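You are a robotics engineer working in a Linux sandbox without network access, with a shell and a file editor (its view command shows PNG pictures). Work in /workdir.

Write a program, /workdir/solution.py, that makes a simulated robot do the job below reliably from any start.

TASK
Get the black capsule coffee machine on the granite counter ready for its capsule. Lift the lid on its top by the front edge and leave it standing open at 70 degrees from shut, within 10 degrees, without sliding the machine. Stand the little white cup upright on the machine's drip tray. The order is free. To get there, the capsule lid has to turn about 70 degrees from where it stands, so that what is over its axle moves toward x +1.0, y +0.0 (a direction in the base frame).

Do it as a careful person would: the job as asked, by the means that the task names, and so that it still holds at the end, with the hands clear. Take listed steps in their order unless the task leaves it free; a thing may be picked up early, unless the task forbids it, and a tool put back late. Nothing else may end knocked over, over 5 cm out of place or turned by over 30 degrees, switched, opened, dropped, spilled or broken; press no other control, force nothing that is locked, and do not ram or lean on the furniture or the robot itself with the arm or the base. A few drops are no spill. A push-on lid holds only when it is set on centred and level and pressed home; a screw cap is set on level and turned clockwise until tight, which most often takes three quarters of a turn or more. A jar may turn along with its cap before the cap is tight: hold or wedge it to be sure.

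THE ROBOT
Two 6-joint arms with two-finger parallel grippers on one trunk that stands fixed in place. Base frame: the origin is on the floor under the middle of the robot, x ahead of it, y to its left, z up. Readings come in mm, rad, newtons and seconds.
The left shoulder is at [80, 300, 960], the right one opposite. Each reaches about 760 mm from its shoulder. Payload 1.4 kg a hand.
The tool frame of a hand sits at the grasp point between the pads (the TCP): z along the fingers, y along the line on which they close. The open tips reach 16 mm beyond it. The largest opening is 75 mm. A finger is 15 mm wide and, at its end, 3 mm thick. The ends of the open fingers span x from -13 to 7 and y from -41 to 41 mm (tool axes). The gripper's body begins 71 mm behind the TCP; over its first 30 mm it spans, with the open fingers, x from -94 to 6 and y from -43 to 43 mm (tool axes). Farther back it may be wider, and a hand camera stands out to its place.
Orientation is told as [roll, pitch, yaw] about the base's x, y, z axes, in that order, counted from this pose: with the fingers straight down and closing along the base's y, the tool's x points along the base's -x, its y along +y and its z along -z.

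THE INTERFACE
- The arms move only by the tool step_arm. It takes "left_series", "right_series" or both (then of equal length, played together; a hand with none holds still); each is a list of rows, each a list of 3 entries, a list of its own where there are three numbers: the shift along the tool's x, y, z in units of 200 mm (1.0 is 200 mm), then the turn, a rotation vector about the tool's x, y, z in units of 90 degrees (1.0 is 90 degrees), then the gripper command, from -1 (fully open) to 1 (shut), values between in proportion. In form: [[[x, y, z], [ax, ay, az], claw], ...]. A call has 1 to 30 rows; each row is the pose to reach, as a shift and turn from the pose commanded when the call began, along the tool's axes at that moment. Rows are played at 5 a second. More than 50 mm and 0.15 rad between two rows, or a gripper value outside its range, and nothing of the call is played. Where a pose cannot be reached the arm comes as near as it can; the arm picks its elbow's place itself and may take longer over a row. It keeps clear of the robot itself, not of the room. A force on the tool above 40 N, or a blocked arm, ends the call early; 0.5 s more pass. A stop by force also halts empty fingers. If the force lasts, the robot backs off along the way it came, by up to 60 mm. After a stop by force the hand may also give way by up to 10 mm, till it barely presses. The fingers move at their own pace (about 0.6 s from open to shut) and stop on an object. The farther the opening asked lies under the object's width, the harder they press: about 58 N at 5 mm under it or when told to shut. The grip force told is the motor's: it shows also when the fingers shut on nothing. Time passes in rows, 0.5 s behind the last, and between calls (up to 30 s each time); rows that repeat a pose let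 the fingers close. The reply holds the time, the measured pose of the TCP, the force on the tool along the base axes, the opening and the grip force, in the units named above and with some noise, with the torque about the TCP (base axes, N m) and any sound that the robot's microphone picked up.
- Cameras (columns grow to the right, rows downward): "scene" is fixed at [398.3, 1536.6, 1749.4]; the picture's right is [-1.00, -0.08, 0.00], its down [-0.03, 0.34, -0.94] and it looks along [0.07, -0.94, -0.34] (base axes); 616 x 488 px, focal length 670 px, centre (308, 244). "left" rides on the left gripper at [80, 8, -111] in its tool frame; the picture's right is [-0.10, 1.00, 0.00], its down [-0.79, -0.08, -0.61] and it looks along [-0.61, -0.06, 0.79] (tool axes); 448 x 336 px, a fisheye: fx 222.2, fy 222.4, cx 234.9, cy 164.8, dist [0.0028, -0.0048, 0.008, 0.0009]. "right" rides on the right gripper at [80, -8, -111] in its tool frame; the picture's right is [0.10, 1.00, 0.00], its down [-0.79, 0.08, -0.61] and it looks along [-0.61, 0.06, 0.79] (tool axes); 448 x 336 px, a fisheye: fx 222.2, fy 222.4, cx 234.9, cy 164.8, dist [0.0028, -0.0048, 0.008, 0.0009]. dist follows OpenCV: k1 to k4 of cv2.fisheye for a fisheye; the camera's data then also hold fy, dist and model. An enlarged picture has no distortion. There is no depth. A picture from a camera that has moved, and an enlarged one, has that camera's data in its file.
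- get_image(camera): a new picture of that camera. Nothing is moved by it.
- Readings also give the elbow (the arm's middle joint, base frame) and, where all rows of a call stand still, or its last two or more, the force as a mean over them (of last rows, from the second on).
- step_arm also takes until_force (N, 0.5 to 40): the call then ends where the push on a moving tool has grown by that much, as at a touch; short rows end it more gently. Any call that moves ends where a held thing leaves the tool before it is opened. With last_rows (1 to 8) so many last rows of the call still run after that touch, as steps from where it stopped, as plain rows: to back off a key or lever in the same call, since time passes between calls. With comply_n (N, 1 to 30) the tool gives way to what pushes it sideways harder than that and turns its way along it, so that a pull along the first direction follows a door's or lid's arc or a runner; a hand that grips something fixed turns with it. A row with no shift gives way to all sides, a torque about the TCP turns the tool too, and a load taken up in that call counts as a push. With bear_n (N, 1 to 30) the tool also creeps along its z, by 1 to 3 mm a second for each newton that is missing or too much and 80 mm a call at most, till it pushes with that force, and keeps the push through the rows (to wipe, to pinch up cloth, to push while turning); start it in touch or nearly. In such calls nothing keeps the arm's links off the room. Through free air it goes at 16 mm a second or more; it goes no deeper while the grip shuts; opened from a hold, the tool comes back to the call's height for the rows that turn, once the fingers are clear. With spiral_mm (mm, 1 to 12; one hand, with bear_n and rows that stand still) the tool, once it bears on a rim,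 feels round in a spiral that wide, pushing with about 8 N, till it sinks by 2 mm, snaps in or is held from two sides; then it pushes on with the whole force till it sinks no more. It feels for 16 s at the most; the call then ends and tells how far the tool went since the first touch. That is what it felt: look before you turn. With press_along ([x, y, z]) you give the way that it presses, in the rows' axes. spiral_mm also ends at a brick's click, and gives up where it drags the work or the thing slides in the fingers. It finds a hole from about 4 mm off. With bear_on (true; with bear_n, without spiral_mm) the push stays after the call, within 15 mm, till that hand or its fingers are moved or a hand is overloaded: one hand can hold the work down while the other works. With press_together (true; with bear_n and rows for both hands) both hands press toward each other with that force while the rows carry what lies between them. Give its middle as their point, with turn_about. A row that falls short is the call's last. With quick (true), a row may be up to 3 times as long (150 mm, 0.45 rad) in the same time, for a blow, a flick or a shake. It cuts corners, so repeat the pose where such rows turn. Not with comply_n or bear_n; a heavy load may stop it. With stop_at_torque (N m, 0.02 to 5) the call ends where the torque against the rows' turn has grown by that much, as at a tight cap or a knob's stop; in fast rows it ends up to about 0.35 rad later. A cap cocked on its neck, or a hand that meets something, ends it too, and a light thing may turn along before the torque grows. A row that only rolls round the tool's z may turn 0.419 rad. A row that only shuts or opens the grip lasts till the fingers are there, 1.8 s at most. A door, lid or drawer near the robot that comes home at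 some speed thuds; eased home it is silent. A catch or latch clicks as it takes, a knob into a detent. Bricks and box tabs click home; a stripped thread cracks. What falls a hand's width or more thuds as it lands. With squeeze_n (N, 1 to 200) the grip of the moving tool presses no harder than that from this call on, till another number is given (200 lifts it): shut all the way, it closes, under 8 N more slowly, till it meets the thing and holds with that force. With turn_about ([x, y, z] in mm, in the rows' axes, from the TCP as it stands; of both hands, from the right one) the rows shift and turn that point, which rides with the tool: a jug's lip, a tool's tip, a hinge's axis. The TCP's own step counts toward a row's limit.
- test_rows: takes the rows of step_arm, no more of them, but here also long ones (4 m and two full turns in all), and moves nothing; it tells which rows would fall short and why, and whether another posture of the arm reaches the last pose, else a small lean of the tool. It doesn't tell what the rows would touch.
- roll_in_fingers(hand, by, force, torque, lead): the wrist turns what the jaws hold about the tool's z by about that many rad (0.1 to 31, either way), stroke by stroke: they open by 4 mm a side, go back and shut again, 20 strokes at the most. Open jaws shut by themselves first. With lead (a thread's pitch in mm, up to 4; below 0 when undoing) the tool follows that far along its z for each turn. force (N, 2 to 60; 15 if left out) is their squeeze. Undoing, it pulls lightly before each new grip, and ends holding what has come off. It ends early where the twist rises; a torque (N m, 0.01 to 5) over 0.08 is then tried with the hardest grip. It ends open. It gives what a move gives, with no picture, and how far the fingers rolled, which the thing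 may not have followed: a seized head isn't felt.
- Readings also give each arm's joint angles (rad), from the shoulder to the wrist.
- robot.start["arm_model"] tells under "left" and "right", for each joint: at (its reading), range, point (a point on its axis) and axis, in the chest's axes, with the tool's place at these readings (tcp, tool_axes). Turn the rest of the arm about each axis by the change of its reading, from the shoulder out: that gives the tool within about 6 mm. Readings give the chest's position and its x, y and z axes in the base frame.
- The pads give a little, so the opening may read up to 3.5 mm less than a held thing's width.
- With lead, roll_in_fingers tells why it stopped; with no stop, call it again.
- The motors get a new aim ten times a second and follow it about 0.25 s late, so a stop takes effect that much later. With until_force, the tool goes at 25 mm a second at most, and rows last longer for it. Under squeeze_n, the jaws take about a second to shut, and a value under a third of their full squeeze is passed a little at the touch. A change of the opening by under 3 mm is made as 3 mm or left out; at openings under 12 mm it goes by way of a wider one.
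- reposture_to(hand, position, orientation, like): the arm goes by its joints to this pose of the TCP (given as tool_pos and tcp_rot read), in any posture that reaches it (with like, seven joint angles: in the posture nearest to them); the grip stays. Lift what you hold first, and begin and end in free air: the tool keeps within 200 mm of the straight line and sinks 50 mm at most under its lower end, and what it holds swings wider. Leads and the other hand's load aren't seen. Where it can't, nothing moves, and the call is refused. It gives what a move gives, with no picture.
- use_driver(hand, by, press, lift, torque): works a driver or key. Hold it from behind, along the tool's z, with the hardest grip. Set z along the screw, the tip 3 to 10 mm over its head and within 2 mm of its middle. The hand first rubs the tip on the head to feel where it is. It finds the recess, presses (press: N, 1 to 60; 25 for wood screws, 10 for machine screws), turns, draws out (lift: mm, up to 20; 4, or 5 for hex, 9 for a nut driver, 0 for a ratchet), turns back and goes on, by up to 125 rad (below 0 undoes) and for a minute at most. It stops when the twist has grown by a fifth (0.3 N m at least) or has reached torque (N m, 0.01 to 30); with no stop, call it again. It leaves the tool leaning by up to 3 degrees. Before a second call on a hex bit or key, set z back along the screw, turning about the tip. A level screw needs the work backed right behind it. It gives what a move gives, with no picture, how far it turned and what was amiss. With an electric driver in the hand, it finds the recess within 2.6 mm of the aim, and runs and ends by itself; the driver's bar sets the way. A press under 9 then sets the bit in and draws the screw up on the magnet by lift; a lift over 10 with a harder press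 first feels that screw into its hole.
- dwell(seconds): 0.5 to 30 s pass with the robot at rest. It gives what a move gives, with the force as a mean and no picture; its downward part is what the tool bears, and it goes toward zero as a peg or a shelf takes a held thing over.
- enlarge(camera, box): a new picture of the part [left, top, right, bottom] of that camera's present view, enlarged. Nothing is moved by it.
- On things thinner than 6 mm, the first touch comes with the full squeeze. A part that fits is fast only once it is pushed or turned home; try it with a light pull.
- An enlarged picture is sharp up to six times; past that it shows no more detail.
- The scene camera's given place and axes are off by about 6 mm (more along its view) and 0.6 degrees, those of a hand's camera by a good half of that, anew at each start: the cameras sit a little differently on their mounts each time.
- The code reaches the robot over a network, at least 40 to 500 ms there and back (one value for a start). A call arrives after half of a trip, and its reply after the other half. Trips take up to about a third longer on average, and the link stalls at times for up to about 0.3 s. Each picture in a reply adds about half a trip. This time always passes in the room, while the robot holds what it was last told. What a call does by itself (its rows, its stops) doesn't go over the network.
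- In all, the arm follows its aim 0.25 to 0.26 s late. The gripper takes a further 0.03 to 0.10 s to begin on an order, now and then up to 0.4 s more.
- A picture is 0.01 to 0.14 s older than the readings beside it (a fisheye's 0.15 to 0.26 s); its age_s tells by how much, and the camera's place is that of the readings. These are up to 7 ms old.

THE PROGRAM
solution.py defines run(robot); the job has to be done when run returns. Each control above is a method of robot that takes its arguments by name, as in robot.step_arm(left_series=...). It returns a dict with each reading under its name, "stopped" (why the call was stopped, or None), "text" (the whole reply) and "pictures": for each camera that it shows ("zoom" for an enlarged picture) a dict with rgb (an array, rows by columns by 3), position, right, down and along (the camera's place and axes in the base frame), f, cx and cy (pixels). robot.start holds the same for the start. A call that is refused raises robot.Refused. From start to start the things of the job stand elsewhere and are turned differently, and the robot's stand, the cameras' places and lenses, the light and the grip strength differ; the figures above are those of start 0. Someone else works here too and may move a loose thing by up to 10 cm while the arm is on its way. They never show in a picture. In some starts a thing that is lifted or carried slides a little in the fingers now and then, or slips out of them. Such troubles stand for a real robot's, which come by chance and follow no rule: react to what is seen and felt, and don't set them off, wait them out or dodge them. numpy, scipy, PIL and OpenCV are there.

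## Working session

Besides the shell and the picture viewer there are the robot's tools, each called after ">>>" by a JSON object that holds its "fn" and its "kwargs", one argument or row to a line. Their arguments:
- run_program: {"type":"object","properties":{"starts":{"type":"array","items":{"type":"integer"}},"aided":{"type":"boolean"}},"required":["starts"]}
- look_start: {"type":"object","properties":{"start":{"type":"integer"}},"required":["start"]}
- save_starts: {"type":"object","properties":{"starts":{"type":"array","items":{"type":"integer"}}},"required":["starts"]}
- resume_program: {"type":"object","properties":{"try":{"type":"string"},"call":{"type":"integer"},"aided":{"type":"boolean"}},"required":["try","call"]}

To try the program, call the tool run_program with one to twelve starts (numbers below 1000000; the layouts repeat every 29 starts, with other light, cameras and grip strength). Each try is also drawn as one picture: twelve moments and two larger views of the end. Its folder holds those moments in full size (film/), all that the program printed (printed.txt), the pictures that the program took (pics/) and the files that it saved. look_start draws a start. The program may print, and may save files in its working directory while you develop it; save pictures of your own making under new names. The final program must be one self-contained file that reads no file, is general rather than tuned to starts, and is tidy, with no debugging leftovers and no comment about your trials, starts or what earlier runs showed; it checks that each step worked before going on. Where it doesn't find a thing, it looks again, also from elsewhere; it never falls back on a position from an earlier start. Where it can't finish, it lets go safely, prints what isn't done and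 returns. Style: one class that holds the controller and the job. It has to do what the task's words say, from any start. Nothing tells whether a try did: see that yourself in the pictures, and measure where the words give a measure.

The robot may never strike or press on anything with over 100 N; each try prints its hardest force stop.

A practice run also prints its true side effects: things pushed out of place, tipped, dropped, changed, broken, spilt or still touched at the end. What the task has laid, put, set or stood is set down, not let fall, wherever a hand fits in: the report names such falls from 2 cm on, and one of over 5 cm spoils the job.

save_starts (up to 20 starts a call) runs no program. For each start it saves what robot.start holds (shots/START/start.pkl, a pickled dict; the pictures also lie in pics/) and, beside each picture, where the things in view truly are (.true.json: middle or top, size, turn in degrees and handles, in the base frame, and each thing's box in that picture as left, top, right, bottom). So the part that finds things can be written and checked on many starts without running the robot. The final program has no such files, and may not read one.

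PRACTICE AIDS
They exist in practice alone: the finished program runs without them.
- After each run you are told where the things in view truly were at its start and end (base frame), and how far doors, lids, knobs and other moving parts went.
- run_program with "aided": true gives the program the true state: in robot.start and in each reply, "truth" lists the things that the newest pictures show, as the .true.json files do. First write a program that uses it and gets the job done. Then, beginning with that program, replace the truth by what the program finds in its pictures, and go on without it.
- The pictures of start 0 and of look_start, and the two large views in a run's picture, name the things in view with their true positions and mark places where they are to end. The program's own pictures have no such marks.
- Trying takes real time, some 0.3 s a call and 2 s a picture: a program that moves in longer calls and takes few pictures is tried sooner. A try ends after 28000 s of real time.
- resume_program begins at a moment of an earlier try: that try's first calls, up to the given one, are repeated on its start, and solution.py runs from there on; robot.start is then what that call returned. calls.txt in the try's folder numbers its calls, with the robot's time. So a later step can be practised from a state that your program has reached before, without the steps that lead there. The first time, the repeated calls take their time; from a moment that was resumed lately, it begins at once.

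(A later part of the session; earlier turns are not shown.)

>>> {"fn": "run_program", "kwargs": {
  "starts": [112,113,115,203,320,441,555,671,789,904]
}}

```text
start 112: the program ran to its end; ended at 281 s after 147 calls; force stops 0; side effects: none; picture: runs/046_start112/film.png
truly, at the start (base frame, mm): capsule lid middle [608.0, 150.0, 1139.0], turned to -0.0 degrees (shut 0.0, open 75.0); espresso cup middle [530.0, -201.0, 944.0], turned -136.0 degrees; coffee machine drip tray top [557.0, 150.0, 932.0], turned -90.0 degrees; detergent drawer middle [545.0, -265.0, 795.0], slid to 0.0 (shut 0.0, open 150.0); washer program dial middle [476.0, -442.0, 805.0], turned to -0.0 degrees (shut 0.0, open 310.0); washer hot wash button middle [484.0, -552.0, 772.0], slid to -0.0 (shut 0.0, open 2.0); mild roast capsule middle [670.0, -150.0, 928.0], turned 0.0 degrees; capsule coffee machine middle [667.0, 150.0, 1017.0], turned -90.0 degrees; washer fast spin button middle [484.0, -600.0, 772.0], slid to -0.0 (shut 0.0, open 2.0); washer extra rinse button middle [484.0, -648.0, 772.0], slid to -0.0 (shut 0.0, open 2.0); utensil drawer middle [694.0, 75.0, 784.0], slid to 0.0 (shut 0.0, open 440.0); water tank middle [780.0, 150.0, 1012.0], turned -90.0 degrees; washer power button middle [484.0, -712.0, 830.0], slid to -0.0 (shut 0.0, open 2.0); washer start button middle [484.0, -712.0, 785.0], slid to -0.0 (shut 0.0, open 2.0); washer door middle [483.0, -457.0, 475.0], turned to 0.0 degrees (shut 0.0, open 120.0)
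truly, at the end (base frame, mm): capsule lid middle [656.0, 150.0, 1182.0], turned to 70.7 degrees (shut 0.0, open 75.0); espresso cup middle [565.0, 142.0, 960.0], turned -22.0 degrees; coffee machine drip tray top [558.0, 149.0, 932.0], turned -90.0 degrees; espresso button middle [541.0, 185.0, 1102.0], slid to -0.0 (shut 0.0, open 2.0); long coffee button middle [542.0, 113.0, 1102.0], slid to -0.0 (shut 0.0, open 2.0); washer program dial middle [476.0, -442.0, 805.0], turned to -0.0 degrees (shut 0.0, open 310.0); capsule coffee machine middle [667.0, 150.0, 1017.0], turned -90.0 degrees; detergent drawer middle [545.0, -265.0, 795.0], slid to 0.0 (shut 0.0, open 150.0); mild roast capsule middle [670.0, -150.0, 928.0], turned 0.0 degrees; water tank middle [780.0, 150.0, 1012.0], turned -90.0 degrees
truly, parts that move: capsule lid turns from 0 (shut) to 75 (open) degrees: -0 at the start, -0 to 70.7 on the way, 70.7 at the end; detergent drawer slides from 0 (shut) to 150 (open) mm: 0 at the start, 0 to 0 on the way, 0 at the end; washer program dial turns from 0 (shut) to 310 (open) degrees: -0 at the start, -0 to -0 on the way, -0 at the end; washer hot wash button slides from 0 (shut) to 2 (open) mm: -0 at the start, -0 to -0 on the way, -0 at the end; washer fast spin button slides from 0 (shut) to 2 (open) mm: -0 at the start, -0 to -0 on the way, -0 at the end; washer extra rinse button slides from 0 (shut) to 2 (open) mm: -0 at the start, -0 to -0 on the way, -0 at the end; utensil drawer slides from 0 (shut) to 440 (open) mm: 0 at the start, 0 to 0 on the way, 0 at the end; washer power button slides from 0 (shut) to 2 (open) mm: -0 at the start, -0 to -0 on the way, -0 at the end
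The left arm stopped early: out of reach
The cup is no longer where it stood.
The lid stands open at 72 degrees.
The cup stands on the drip tray.

start 113: the program ran to its end; ended at 229 s after 127 calls; force stops 0; side effects: none; picture: runs/046_start113/film.png
truly, at the start (base frame, mm): capsule lid middle [608.0, 200.0, 1139.0], turned to -0.0 degrees (shut 0.0, open 75.0); espresso cup middle [538.0, -200.0, 944.0], turned -26.0 degrees; coffee machine drip tray top [557.0, 200.0, 932.0], turned -90.0 degrees; washer program dial middle [476.0, -392.0, 805.0], turned to -0.0 degrees (shut 0.0, open 310.0); detergent drawer middle [545.0, -215.0, 795.0], slid to 0.0 (shut 0.0, open 150.0); washer hot wash button middle [484.0, -502.0, 772.0], slid to -0.0 (shut 0.0, open 2.0); washer fast spin button middle [484.0, -550.0, 772.0], slid to -0.0 (shut 0.0, open 2.0); capsule coffee machine middle [667.0, 200.0, 1017.0], turned -90.0 degrees; washer extra rinse button middle [484.0, -598.0, 772.0], slid to -0.0 (shut 0.0, open 2.0); mild roast capsule middle [670.0, -100.0, 928.0], turned 0.0 degrees; utensil drawer middle [694.0, 125.0, 784.0], slid to 0.0 (shut 0.0, open 440.0); washer power button middle [484.0, -662.0, 830.0], slid to -0.0 (shut 0.0, open 2.0); washer start button middle [484.0, -662.0, 785.0], slid to -0.0 (shut 0.0, open 2.0); water tank middle [780.0, 200.0, 1012.0], turned -90.0 degrees; foil drawer middle [694.0, 125.0, 625.0], slid to 0.0 (shut 0.0, open 440.0); washer door middle [483.0, -407.0, 475.0], turned to 0.0 degrees (shut 0.0, open 120.0)
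truly, at the end (base frame, mm): capsule lid middle [656.0, 200.0, 1182.0], turned to 70.7 degrees (shut 0.0, open 75.0); espresso cup middle [560.0, 204.0, 960.0], turned 8.0 degrees; coffee machine drip tray top [557.0, 200.0, 932.0], turned -90.0 degrees; espresso button middle [541.0, 236.0, 1102.0], slid to -0.0 (shut 0.0, open 2.0); long coffee button middle [541.0, 164.0, 1102.0], slid to -0.0 (shut 0.0, open 2.0); capsule coffee machine middle [667.0, 200.0, 1017.0], turned -90.0 degrees; mild roast capsule middle [670.0, -100.0, 928.0], turned 0.0 degrees; water tank middle [780.0, 200.0, 1012.0], turned -90.0 degrees
truly, parts that move: capsule lid turns from 0 (shut) to 75 (open) degrees: -0 at the start, -0 to 70.7 on the way, 70.7 at the end; washer program dial turns from 0 (shut) to 310 (open) degrees: -0 at the start, -0 to -0 on the way, -0 at the end; detergent drawer slides from 0 (shut) to 150 (open) mm: 0 at the start, 0 to 0 on the way, 0 at the end; washer hot wash button slides from 0 (shut) to 2 (open) mm: -0 at the start, -0 to -0 on the way, -0 at the end; washer fast spin button slides from 0 (shut) to 2 (open) mm: -0 at the start, -0 to -0 on the way, -0 at the end; washer extra rinse button slides from 0 (shut) to 2 (open) mm: -0 at the start, -0 to -0 on the way, -0 at the end; utensil drawer slides from 0 (shut) to 440 (open) mm: 0 at the start, 0 to 0 on the way, 0 at the end; washer power button slides from 0 (shut) to 2 (open) mm: -0 at the start, -0 to -0 on the way, -0 at the end
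The lid stands open at 71 degrees.
The cup stands on the drip tray.

start 115: the program ran to its end; ended at 194 s after 107 calls; force stops 0; side effects: none; picture: runs/046_start115/film.png
truly, at the start (base frame, mm): capsule lid middle [608.0, 100.0, 1139.0], turned to -0.0 degrees (shut 0.0, open 75.0); espresso cup middle [532.0, -235.0, 944.0], turned 3.0 degrees; coffee machine drip tray top [557.0, 100.0, 932.0], turned -90.0 degrees; detergent drawer middle [545.0, -315.0, 795.0], slid to 0.0 (shut 0.0, open 150.0); washer program dial middle [476.0, -492.0, 805.0], turned to -0.0 degrees (shut 0.0, open 310.0); capsule coffee machine middle [667.0, 100.0, 1017.0], turned -90.0 degrees; washer hot wash button middle [484.0, -602.0, 772.0], slid to -0.0 (shut 0.0, open 2.0); mild roast capsule middle [670.0, -200.0, 928.0], turned 0.0 degrees; washer fast spin button middle [484.0, -650.0, 772.0], slid to -0.0 (shut 0.0, open 2.0); utensil drawer middle [694.0, 25.0, 784.0], slid to 0.0 (shut 0.0, open 440.0); water tank middle [780.0, 100.0, 1012.0], turned -90.0 degrees
truly, at the end (base frame, mm): capsule lid middle [656.0, 100.0, 1182.0], turned to 70.4 degrees (shut 0.0, open 75.0); espresso cup middle [559.0, 101.0, 960.0], turned -6.0 degrees; coffee machine drip tray top [558.0, 99.0, 932.0], turned -90.0 degrees; espresso button middle [542.0, 135.0, 1102.0], slid to -0.0 (shut 0.0, open 2.0); long coffee button middle [542.0, 63.0, 1102.0], slid to -0.0 (shut 0.0, open 2.0); detergent drawer middle [545.0, -315.0, 795.0], slid to 0.0 (shut 0.0, open 150.0); mild roast capsule middle [670.0, -200.0, 928.0], turned 0.0 degrees; capsule coffee machine middle [667.0, 100.0, 1017.0], turned -90.0 degrees
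truly, parts that move: capsule lid turns from 0 (shut) to 75 (open) degrees: -0 at the start, -0 to 70.4 on the way, 70.4 at the end; detergent drawer slides from 0 (shut) to 150 (open) mm: 0 at the start, 0 to 0 on the way, 0 at the end; washer program dial turns from 0 (shut) to 310 (open) degrees: -0 at the start, -0 to -0 on the way, -0 at the end; washer hot wash button slides from 0 (shut) to 2 (open) mm: -0 at the start, -0 to -0 on the way, -0 at the end; washer fast spin button slides from 0 (shut) to 2 (open) mm: -0 at the start, -0 to -0 on the way, -0 at the end; utensil drawer slides from 0 (shut) to 440 (open) mm: 0 at the start, 0 to 0 on the way, 0 at the end; espresso button slides from 0 (shut) to 2 (open) mm: -0 at the start, -0 to -0 on the way, -0 at the end; long coffee button slides from 0 (shut) to 2 (open) mm: -0 at the start, -0 to -0 on the way, -0 at the end
The lid stands open at 71 degrees.
The cup stands on the drip tray.

start 203: the program ran to its end; ended at 194 s after 108 calls; force stops 0; side effects: none; picture: runs/046_start203/film.png
truly, at the start (base frame, mm): capsule lid middle [608.0, 100.0, 1139.0], turned to -0.0 degrees (shut 0.0, open 75.0); espresso cup middle [510.0, -213.0, 944.0], turned -179.0 degrees; coffee machine drip tray top [557.0, 100.0, 932.0], turned -90.0 degrees; detergent drawer middle [545.0, -315.0, 795.0], slid to 0.0 (shut 0.0, open 150.0); washer program dial middle [476.0, -492.0, 805.0], turned to -0.0 degrees (shut 0.0, open 310.0); mild roast capsule middle [670.0, -200.0, 928.0], turned 0.0 degrees; espresso button middle [541.0, 136.0, 1102.0], slid to -0.0 (shut 0.0, open 2.0); washer hot wash button middle [484.0, -602.0, 772.0], slid to -0.0 (shut 0.0, open 2.0);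 long coffee button middle [541.0, 64.0, 1102.0], slid to -0.0 (shut 0.0, open 2.0); capsule coffee machine middle [667.0, 100.0, 1017.0], turned -90.0 degrees; washer fast spin button middle [484.0, -650.0, 772.0], slid to -0.0 (shut 0.0, open 2.0); utensil drawer middle [694.0, 25.0, 784.0], slid to 0.0 (shut 0.0, open 440.0); washer extra rinse button middle [484.0, -698.0, 772.0], slid to -0.0 (shut 0.0, open 2.0); water tank middle [780.0, 100.0, 1012.0], turned -90.0 degrees
truly, at the end (base frame, mm): capsule lid middle [656.0, 100.0, 1182.0], turned to 71.3 degrees (shut 0.0, open 75.0); espresso cup middle [541.0, 99.0, 960.0], turned -174.0 degrees; coffee machine drip tray top [557.0, 100.0, 932.0], turned -90.0 degrees; espresso button middle [541.0, 136.0, 1102.0], slid to -0.0 (shut 0.0, open 2.0); long coffee button middle [541.0, 64.0, 1102.0], slid to -0.0 (shut 0.0, open 2.0); washer program dial middle [476.0, -492.0, 805.0], turned to -0.0 degrees (shut 0.0, open 310.0); detergent drawer middle [545.0, -315.0, 795.0], slid to 0.0 (shut 0.0, open 150.0); mild roast capsule middle [670.0, -200.0, 928.0], turned 0.0 degrees; capsule coffee machine middle [667.0, 100.0, 1017.0], turned -90.0 degrees
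truly, parts that move: capsule lid turns from 0 (shut) to 75 (open) degrees: -0 at the start, -0 to 71.3 on the way, 71.3 at the end; detergent drawer slides from 0 (shut) to 150 (open) mm: 0 at the start, 0 to 0 on the way, 0 at the end; washer program dial turns from 0 (shut) to 310 (open) degrees: -0 at the start, -0 to -0 on the way, -0 at the end; espresso button slides from 0 (shut) to 2 (open) mm: -0 at the start, -0 to -0 on the way, -0 at the end; washer hot wash button slides from 0 (shut) to 2 (open) mm: -0 at the start, -0 to -0 on the way, -0 at the end; long coffee button slides from 0 (shut) to 2 (open) mm: -0 at the start, -0 to -0 on the way, -0 at the end; washer fast spin button slides from 0 (shut) to 2 (open) mm: -0 at the start, -0 to -0 on the way, -0 at the end; utensil drawer slides from 0 (shut) to 440 (open) mm: 0 at the start, 0 to 0 on the way, 0 at the end
The lid stands open at 72 degrees.
The cup stands on the drip tray.

start 320: the program ran to its end; ended at 271 s after 146 calls; force stops 0; side effects: none; picture: runs/046_start320/film.png
truly, at the start (base frame, mm): capsule lid middle [608.0, 100.0, 1139.0], turned to -0.0 degrees (shut 0.0, open 75.0); espresso cup middle [536.0, -39.0, 944.0], turned -93.0 degrees; coffee machine drip tray top [557.0, 100.0, 932.0], turned -90.0 degrees; detergent drawer middle [545.0, -315.0, 795.0], slid to 0.0 (shut 0.0, open 150.0); washer program dial middle [476.0, -492.0, 805.0], turned to -0.0 degrees (shut 0.0, open 310.0); espresso button middle [541.0, 136.0, 1102.0], slid to -0.0 (shut 0.0, open 2.0); washer hot wash button middle [484.0, -602.0, 772.0], slid to -0.0 (shut 0.0, open 2.0); long coffee button middle [541.0, 64.0, 1102.0], slid to -0.0 (shut 0.0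, open 2.0); capsule coffee machine middle [667.0, 100.0, 1017.0], turned -90.0 degrees; washer fast spin button middle [484.0, -650.0, 772.0], slid to -0.0 (shut 0.0, open 2.0); utensil drawer middle [694.0, 25.0, 784.0], slid to 0.0 (shut 0.0, open 440.0); washer extra rinse button middle [484.0, -698.0, 772.0], slid to -0.0 (shut 0.0, open 2.0); water tank middle [780.0, 100.0, 1012.0], turned -90.0 degrees
truly, at the end (base frame, mm): capsule lid middle [656.0, 100.0, 1182.0], turned to 71.2 degrees (shut 0.0, open 75.0); espresso cup middle [566.0, 94.0, 960.0], turned -23.0 degrees; coffee machine drip tray top [557.0, 100.0, 932.0], turned -90.0 degrees; espresso button middle [541.0, 136.0, 1102.0], slid to -0.0 (shut 0.0, open 2.0); long coffee button middle [541.0, 64.0, 1102.0], slid to -0.0 (shut 0.0, open 2.0); mild roast capsule middle [670.0, -200.0, 928.0], turned 0.0 degrees; capsule coffee machine middle [667.0, 100.0, 1017.0], turned -90.0 degrees
truly, parts that move: capsule lid turns from 0 (shut) to 75 (open) degrees: -0 at the start, -0 to 71.2 on the way, 71.2 at the end; detergent drawer slides from 0 (shut) to 150 (open) mm: 0 at the start, 0 to 0 on the way, 0 at the end; washer program dial turns from 0 (shut) to 310 (open) degrees: -0 at the start, -0 to -0 on the way, -0 at the end; espresso button slides from 0 (shut) to 2 (open) mm: -0 at the start, -0 to -0 on the way, -0 at the end; washer hot wash button slides from 0 (shut) to 2 (open) mm: -0 at the start, -0 to -0 on the way, -0 at the end; long coffee button slides from 0 (shut) to 2 (open) mm: -0 at the start, -0 to -0 on the way, -0 at the end; washer fast spin button slides from 0 (shut) to 2 (open) mm: -0 at the start, -0 to -0 on the way, -0 at the end; utensil drawer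 slides from 0 (shut) to 440 (open) mm: 0 at the start, 0 to 0 on the way, 0 at the end
The cup is no longer where it stood.
The lid stands open at 72 degrees.
The cup stands on the drip tray.

start 441: the program ran to its end; ended at 215 s after 108 calls; force stops 0; side effects: none; picture: runs/046_start441/film.png
truly, at the start (base frame, mm): capsule lid middle [608.0, 200.0, 1139.0], turned to -0.0 degrees (shut 0.0, open 75.0); espresso cup middle [522.0, -87.0, 944.0], turned -37.0 degrees; coffee machine drip tray top [557.0, 200.0, 932.0], turned -90.0 degrees; washer program dial middle [476.0, -392.0, 805.0], turned to -0.0 degrees (shut 0.0, open 310.0); detergent drawer middle [545.0, -215.0, 795.0], slid to 0.0 (shut 0.0, open 150.0); washer hot wash button middle [484.0, -502.0, 772.0], slid to -0.0 (shut 0.0, open 2.0); espresso button middle [541.0, 236.0, 1102.0], slid to -0.0 (shut 0.0, open 2.0); washer fast spin button middle [484.0, -550.0, 772.0], slid to -0.0 (shut 0.0, open 2.0); capsule coffee machine middle [667.0, 200.0, 1017.0], turned -90.0 degrees; washer extra rinse button middle [484.0, -598.0, 772.0], slid to -0.0 (shut 0.0, open 2.0); mild roast capsule middle [670.0, -100.0, 928.0], turned 0.0 degrees; utensil drawer middle [694.0, 125.0, 784.0], slid to 0.0 (shut 0.0, open 440.0); washer power button middle [484.0, -662.0, 830.0], slid to -0.0 (shut 0.0, open 2.0); washer start button middle [484.0, -662.0, 785.0], slid to -0.0 (shut 0.0, open 2.0); water tank middle [780.0, 200.0, 1012.0], turned -90.0 degrees; foil drawer middle [694.0, 125.0, 625.0], slid to 0.0 (shut 0.0, open 440.0)
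truly, at the end (base frame, mm): capsule lid middle [655.0, 200.0, 1182.0], turned to 70.0 degrees (shut 0.0, open 75.0); espresso cup middle [563.0, 195.0, 960.0], turned -23.0 degrees; coffee machine drip tray top [557.0, 200.0, 932.0], turned -90.0 degrees; espresso button middle [541.0, 236.0, 1102.0], slid to -0.0 (shut 0.0, open 2.0); long coffee button middle [541.0, 164.0, 1102.0], slid to -0.0 (shut 0.0, open 2.0); capsule coffee machine middle [667.0, 200.0, 1017.0], turned -90.0 degrees; mild roast capsule middle [670.0, -100.0, 928.0], turned 0.0 degrees; water tank middle [780.0, 200.0, 1012.0], turned -90.0 degrees
truly, parts that move: capsule lid turns from 0 (shut) to 75 (open) degrees: -0 at the start, -0 to 70 on the way, 70 at the end; washer program dial turns from 0 (shut) to 310 (open) degrees: -0 at the start, -0 to -0 on the way, -0 at the end; detergent drawer slides from 0 (shut) to 150 (open) mm: 0 at the start, 0 to 0 on the way, 0 at the end; washer hot wash button slides from 0 (shut) to 2 (open) mm: -0 at the start, -0 to -0 on the way, -0 at the end; espresso button slides from 0 (shut) to 2 (open) mm: -0 at the start, -0 to -0 on the way, -0 at the end; washer fast spin button slides from 0 (shut) to 2 (open) mm: -0 at the start, -0 to -0 on the way, -0 at the end; washer extra rinse button slides from 0 (shut) to 2 (open) mm: -0 at the start, -0 to -0 on the way, -0 at the end; utensil drawer slides from 0 (shut) to 440 (open) mm: 0 at the start, 0 to 0 on the way, 0 at the end
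The lid stands open at 71 degrees.
The cup stands on the drip tray.

start 555: the program ran to its end; ended at 214 s after 133 calls; force stops 0; side effects: none; picture: runs/046_start555/film.png
truly, at the start (base frame, mm): capsule lid middle [608.0, 100.0, 1139.0], turned to -0.0 degrees (shut 0.0, open 75.0); espresso cup middle [600.0, -51.0, 944.0], turned -58.0 degrees; coffee machine drip tray top [557.0, 100.0, 932.0], turned -90.0 degrees; detergent drawer middle [545.0, -315.0, 795.0], slid to 0.0 (shut 0.0, open 150.0); washer program dial middle [476.0, -492.0, 805.0], turned to -0.0 degrees (shut 0.0, open 310.0); mild roast capsule middle [670.0, -200.0, 928.0], turned 0.0 degrees; espresso button middle [541.0, 136.0, 1102.0], slid to -0.0 (shut 0.0, open 2.0); washer hot wash button middle [484.0, -602.0, 772.0], slid to -0.0 (shut 0.0, open 2.0); long coffee button middle [541.0, 64.0, 1102.0], slid to -0.0 (shut 0.0, open 2.0); capsule coffee machine middle [667.0, 100.0, 1017.0], turned -90.0 degrees; washer fast spin button middle [484.0, -650.0, 772.0], slid to -0.0 (shut 0.0, open 2.0); utensil drawer middle [694.0, 25.0, 784.0], slid to 0.0 (shut 0.0, open 440.0); washer extra rinse button middle [484.0, -698.0, 772.0], slid to -0.0 (shut 0.0, open 2.0)
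truly, at the end (base frame, mm): capsule lid middle [654.0, 100.0, 1182.0], turned to 69.0 degrees (shut 0.0, open 75.0); espresso cup middle [564.0, 93.0, 960.0], turned -22.0 degrees; coffee machine drip tray top [557.0, 100.0, 932.0], turned -90.0 degrees; espresso button middle [541.0, 136.0, 1102.0], slid to -0.0 (shut 0.0, open 2.0); long coffee button middle [541.0, 64.0, 1102.0], slid to -0.0 (shut 0.0, open 2.0); mild roast capsule middle [670.0, -200.0, 928.0], turned 0.0 degrees; capsule coffee machine middle [667.0, 100.0, 1017.0], turned -90.0 degrees
truly, parts that move: capsule lid turns from 0 (shut) to 75 (open) degrees: -0 at the start, -0 to 69 on the way, 69 at the end; detergent drawer slides from 0 (shut) to 150 (open) mm: 0 at the start, 0 to 0 on the way, 0 at the end; washer program dial turns from 0 (shut) to 310 (open) degrees: -0 at the start, -0 to -0 on the way, -0 at the end; espresso button slides from 0 (shut) to 2 (open) mm: -0 at the start, -0 to -0 on the way, -0 at the end; washer hot wash button slides from 0 (shut) to 2 (open) mm: -0 at the start, -0 to -0 on the way, -0 at the end; long coffee button slides from 0 (shut) to 2 (open) mm: -0 at the start, -0 to -0 on the way, -0 at the end; washer fast spin button slides from 0 (shut) to 2 (open) mm: -0 at the start, -0 to -0 on the way, -0 at the end; utensil drawer slides from 0 (shut) to 440 (open) mm: 0 at the start, 0 to 0 on the way, 0 at the end
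The cup has slid 8 mm down in the fingers.
The lid stands open at 70 degrees.
The cup stands on the drip tray.

start 671: the program ran to its end; ended at 240 s after 148 calls; force stops 0; side effects: none; picture: runs/046_start671/film.png
truly, at the start (base frame, mm): capsule lid middle [608.0, 100.0, 1139.0], turned to -0.0 degrees (shut 0.0, open 75.0); espresso cup middle [600.0, -51.0, 944.0], turned -58.0 degrees; coffee machine drip tray top [557.0, 100.0, 932.0], turned -90.0 degrees; detergent drawer middle [545.0, -315.0, 795.0], slid to 0.0 (shut 0.0, open 150.0); washer program dial middle [476.0, -492.0, 805.0], turned to -0.0 degrees (shut 0.0, open 310.0); mild roast capsule middle [670.0, -200.0, 928.0], turned 0.0 degrees; washer hot wash button middle [484.0, -602.0, 772.0], slid to -0.0 (shut 0.0, open 2.0); capsule coffee machine middle [667.0, 100.0, 1017.0], turned -90.0 degrees; washer fast spin button middle [484.0, -650.0, 772.0], slid to -0.0 (shut 0.0, open 2.0); utensil drawer middle [694.0, 25.0, 784.0], slid to 0.0 (shut 0.0, open 440.0); washer extra rinse button middle [484.0, -698.0, 772.0], slid to -0.0 (shut 0.0, open 2.0)
truly, at the end (base frame, mm): capsule lid middle [654.0, 100.0, 1182.0], turned to 68.8 degrees (shut 0.0, open 75.0); espresso cup middle [561.0, 95.0, 960.0], turned -15.0 degrees; coffee machine drip tray top [557.0, 100.0, 932.0], turned -90.0 degrees; espresso button middle [541.0, 136.0, 1102.0], slid to -0.0 (shut 0.0, open 2.0); long coffee button middle [541.0, 64.0, 1102.0], slid to -0.0 (shut 0.0, open 2.0); mild roast capsule middle [670.0, -200.0, 928.0], turned 0.0 degrees; capsule coffee machine middle [667.0, 100.0, 1017.0], turned -90.0 degrees
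truly, parts that move: capsule lid turns from 0 (shut) to 75 (open) degrees: -0 at the start, -0 to 68.8 on the way, 68.8 at the end; detergent drawer slides from 0 (shut) to 150 (open) mm: 0 at the start, 0 to 0 on the way, 0 at the end; washer program dial turns from 0 (shut) to 310 (open) degrees: -0 at the start, -0 to -0 on the way, -0 at the end; washer hot wash button slides from 0 (shut) to 2 (open) mm: -0 at the start, -0 to -0 on the way, -0 at the end; washer fast spin button slides from 0 (shut) to 2 (open) mm: -0 at the start, -0 to -0 on the way, -0 at the end; utensil drawer slides from 0 (shut) to 440 (open) mm: 0 at the start, 0 to 0 on the way, 0 at the end; washer extra rinse button slides from 0 (shut) to 2 (open) mm: -0 at the start, -0 to -0 on the way, -0 at the end; espresso button slides from 0 (shut) to 2 (open) mm: -0 at the start, -0 to -0 on the way, -0 at the end
The cup is no longer where it stood.
The lid stands open at 70 degrees.
The cup stands on the drip tray.

start 789: the program ran to its end; ended at 229 s after 130 calls; force stops 0; side effects: none; picture: runs/046_start789/film.png
truly, at the start (base frame, mm): capsule lid middle [608.0, 200.0, 1139.0], turned to -0.0 degrees (shut 0.0, open 75.0); espresso cup middle [522.0, -87.0, 944.0], turned -37.0 degrees; coffee machine drip tray top [557.0, 200.0, 932.0], turned -90.0 degrees; washer program dial middle [476.0, -392.0, 805.0], turned to -0.0 degrees (shut 0.0, open 310.0); detergent drawer middle [545.0, -215.0, 795.0], slid to 0.0 (shut 0.0, open 150.0); washer hot wash button middle [484.0, -502.0, 772.0], slid to -0.0 (shut 0.0, open 2.0); washer fast spin button middle [484.0, -550.0, 772.0], slid to -0.0 (shut 0.0, open 2.0); capsule coffee machine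 middle [667.0, 200.0, 1017.0], turned -90.0 degrees; washer extra rinse button middle [484.0, -598.0, 772.0], slid to -0.0 (shut 0.0, open 2.0); mild roast capsule middle [670.0, -100.0, 928.0], turned 0.0 degrees; utensil drawer middle [694.0, 125.0, 784.0], slid to 0.0 (shut 0.0, open 440.0); washer power button middle [484.0, -662.0, 830.0], slid to -0.0 (shut 0.0, open 2.0); washer start button middle [484.0, -662.0, 785.0], slid to -0.0 (shut 0.0, open 2.0); water tank middle [780.0, 200.0, 1012.0], turned -90.0 degrees; foil drawer middle [694.0, 125.0, 625.0], slid to 0.0 (shut 0.0, open 440.0); washer door middle [483.0, -407.0, 475.0], turned to 0.0 degrees (shut 0.0, open 120.0)
truly, at the end (base frame, mm): capsule lid middle [655.0, 200.0, 1182.0], turned to 70.3 degrees (shut 0.0, open 75.0); espresso cup middle [562.0, 194.0, 960.0], turned -21.0 degrees; coffee machine drip tray top [557.0, 200.0, 932.0], turned -90.0 degrees; espresso button middle [541.0, 236.0, 1102.0], slid to -0.0 (shut 0.0, open 2.0); long coffee button middle [541.0, 164.0, 1102.0], slid to -0.0 (shut 0.0, open 2.0); capsule coffee machine middle [667.0, 200.0, 1017.0], turned -90.0 degrees; mild roast capsule middle [670.0, -100.0, 928.0], turned 0.0 degrees; water tank middle [780.0, 200.0, 1012.0], turned -90.0 degrees
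truly, parts that move: capsule lid turns from 0 (shut) to 75 (open) degrees: -0 at the start, -0 to 70.3 on the way, 70.3 at the end; washer program dial turns from 0 (shut) to 310 (open) degrees: -0 at the start, -0 to -0 on the way, -0 at the end; detergent drawer slides from 0 (shut) to 150 (open) mm: 0 at the start, 0 to 0 on the way, 0 at the end; washer hot wash button slides from 0 (shut) to 2 (open) mm: -0 at the start, -0 to -0 on the way, -0 at the end; washer fast spin button slides from 0 (shut) to 2 (open) mm: -0 at the start, -0 to -0 on the way, -0 at the end; washer extra rinse button slides from 0 (shut) to 2 (open) mm: -0 at the start, -0 to -0 on the way, -0 at the end; utensil drawer slides from 0 (shut) to 440 (open) mm: 0 at the start, 0 to 0 on the way, 0 at the end; washer power button slides from 0 (shut) to 2 (open) mm: -0 at the start, -0 to -0 on the way, -0 at the end
The left arm stopped early: out of reach
The cup is no longer where it stood.
The lid stands open at 71 degrees.
The cup stands on the drip tray.

start 904: the program ran to its end; ended at 236 s after 157 calls; force stops 0; side effects: none; picture: runs/046_start904/film.png
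truly, at the start (base frame, mm): capsule lid middle [608.0, 100.0, 1139.0], turned to -0.0 degrees (shut 0.0, open 75.0); espresso cup middle [548.0, -191.0, 944.0], turned -87.0 degrees; coffee machine drip tray top [557.0, 100.0, 932.0], turned -90.0 degrees; detergent drawer middle [545.0, -315.0, 795.0], slid to 0.0 (shut 0.0, open 150.0); washer program dial middle [476.0, -492.0, 805.0], turned to -0.0 degrees (shut 0.0, open 310.0); mild roast capsule middle [670.0, -200.0, 928.0], turned 0.0 degrees; washer hot wash button middle [484.0, -602.0, 772.0], slid to -0.0 (shut 0.0, open 2.0); capsule coffee machine middle [667.0, 100.0, 1017.0], turned -90.0 degrees; washer fast spin button middle [484.0, -650.0, 772.0], slid to -0.0 (shut 0.0, open 2.0); utensil drawer middle [694.0, 25.0, 784.0], slid to 0.0 (shut 0.0, open 440.0); washer extra rinse button middle [484.0, -698.0, 772.0], slid to -0.0 (shut 0.0, open 2.0); water tank middle [780.0, 100.0, 1012.0], turned -90.0 degrees
truly, at the end (base frame, mm): capsule lid middle [656.0, 100.0, 1182.0], turned to 71.2 degrees (shut 0.0, open 75.0); espresso cup middle [564.0, 104.0, 960.0], turned 23.0 degrees; coffee machine drip tray top [557.0, 99.0, 932.0], turned -90.0 degrees; espresso button middle [541.0, 135.0, 1102.0], slid to -0.0 (shut 0.0, open 2.0); long coffee button middle [542.0, 63.0, 1102.0], slid to -0.0 (shut 0.0, open 2.0); mild roast capsule middle [670.0, -200.0, 928.0], turned 0.0 degrees; capsule coffee machine middle [667.0, 100.0, 1017.0], turned -90.0 degrees
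truly, parts that move: capsule lid turns from 0 (shut) to 75 (open) degrees: -0 at the start, -0 to 71.2 on the way, 71.2 at the end; detergent drawer slides from 0 (shut) to 150 (open) mm: 0 at the start, 0 to 0 on the way, 0 at the end; washer program dial turns from 0 (shut) to 310 (open) degrees: -0 at the start, -0 to -0 on the way, -0 at the end; washer hot wash button slides from 0 (shut) to 2 (open) mm: -0 at the start, -0 to -0 on the way, -0 at the end; washer fast spin button slides from 0 (shut) to 2 (open) mm: -0 at the start, -0 to -0 on the way, -0 at the end; utensil drawer slides from 0 (shut) to 440 (open) mm: 0 at the start, 0 to 0 on the way, 0 at the end; washer extra rinse button slides from 0 (shut) to 2 (open) mm: -0 at the start, -0 to -0 on the way, -0 at the end; espresso button slides from 0 (shut) to 2 (open) mm: -0 at the start, -0 to -0 on the way, -0 at the end
The cup is no longer where it stood.
The cup has slid 11 mm down in the fingers.
The cup has slid 10 mm down in the fingers.
The fingers have no firm hold on the cup.
The cup has slid 24 mm down in the fingers.
The lid stands open at 72 degrees.
The cup stands on the drip tray.
```

```bash
cd /workdir; cmp solution.py dev/final_a.py && echo same
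```

```text
same
```

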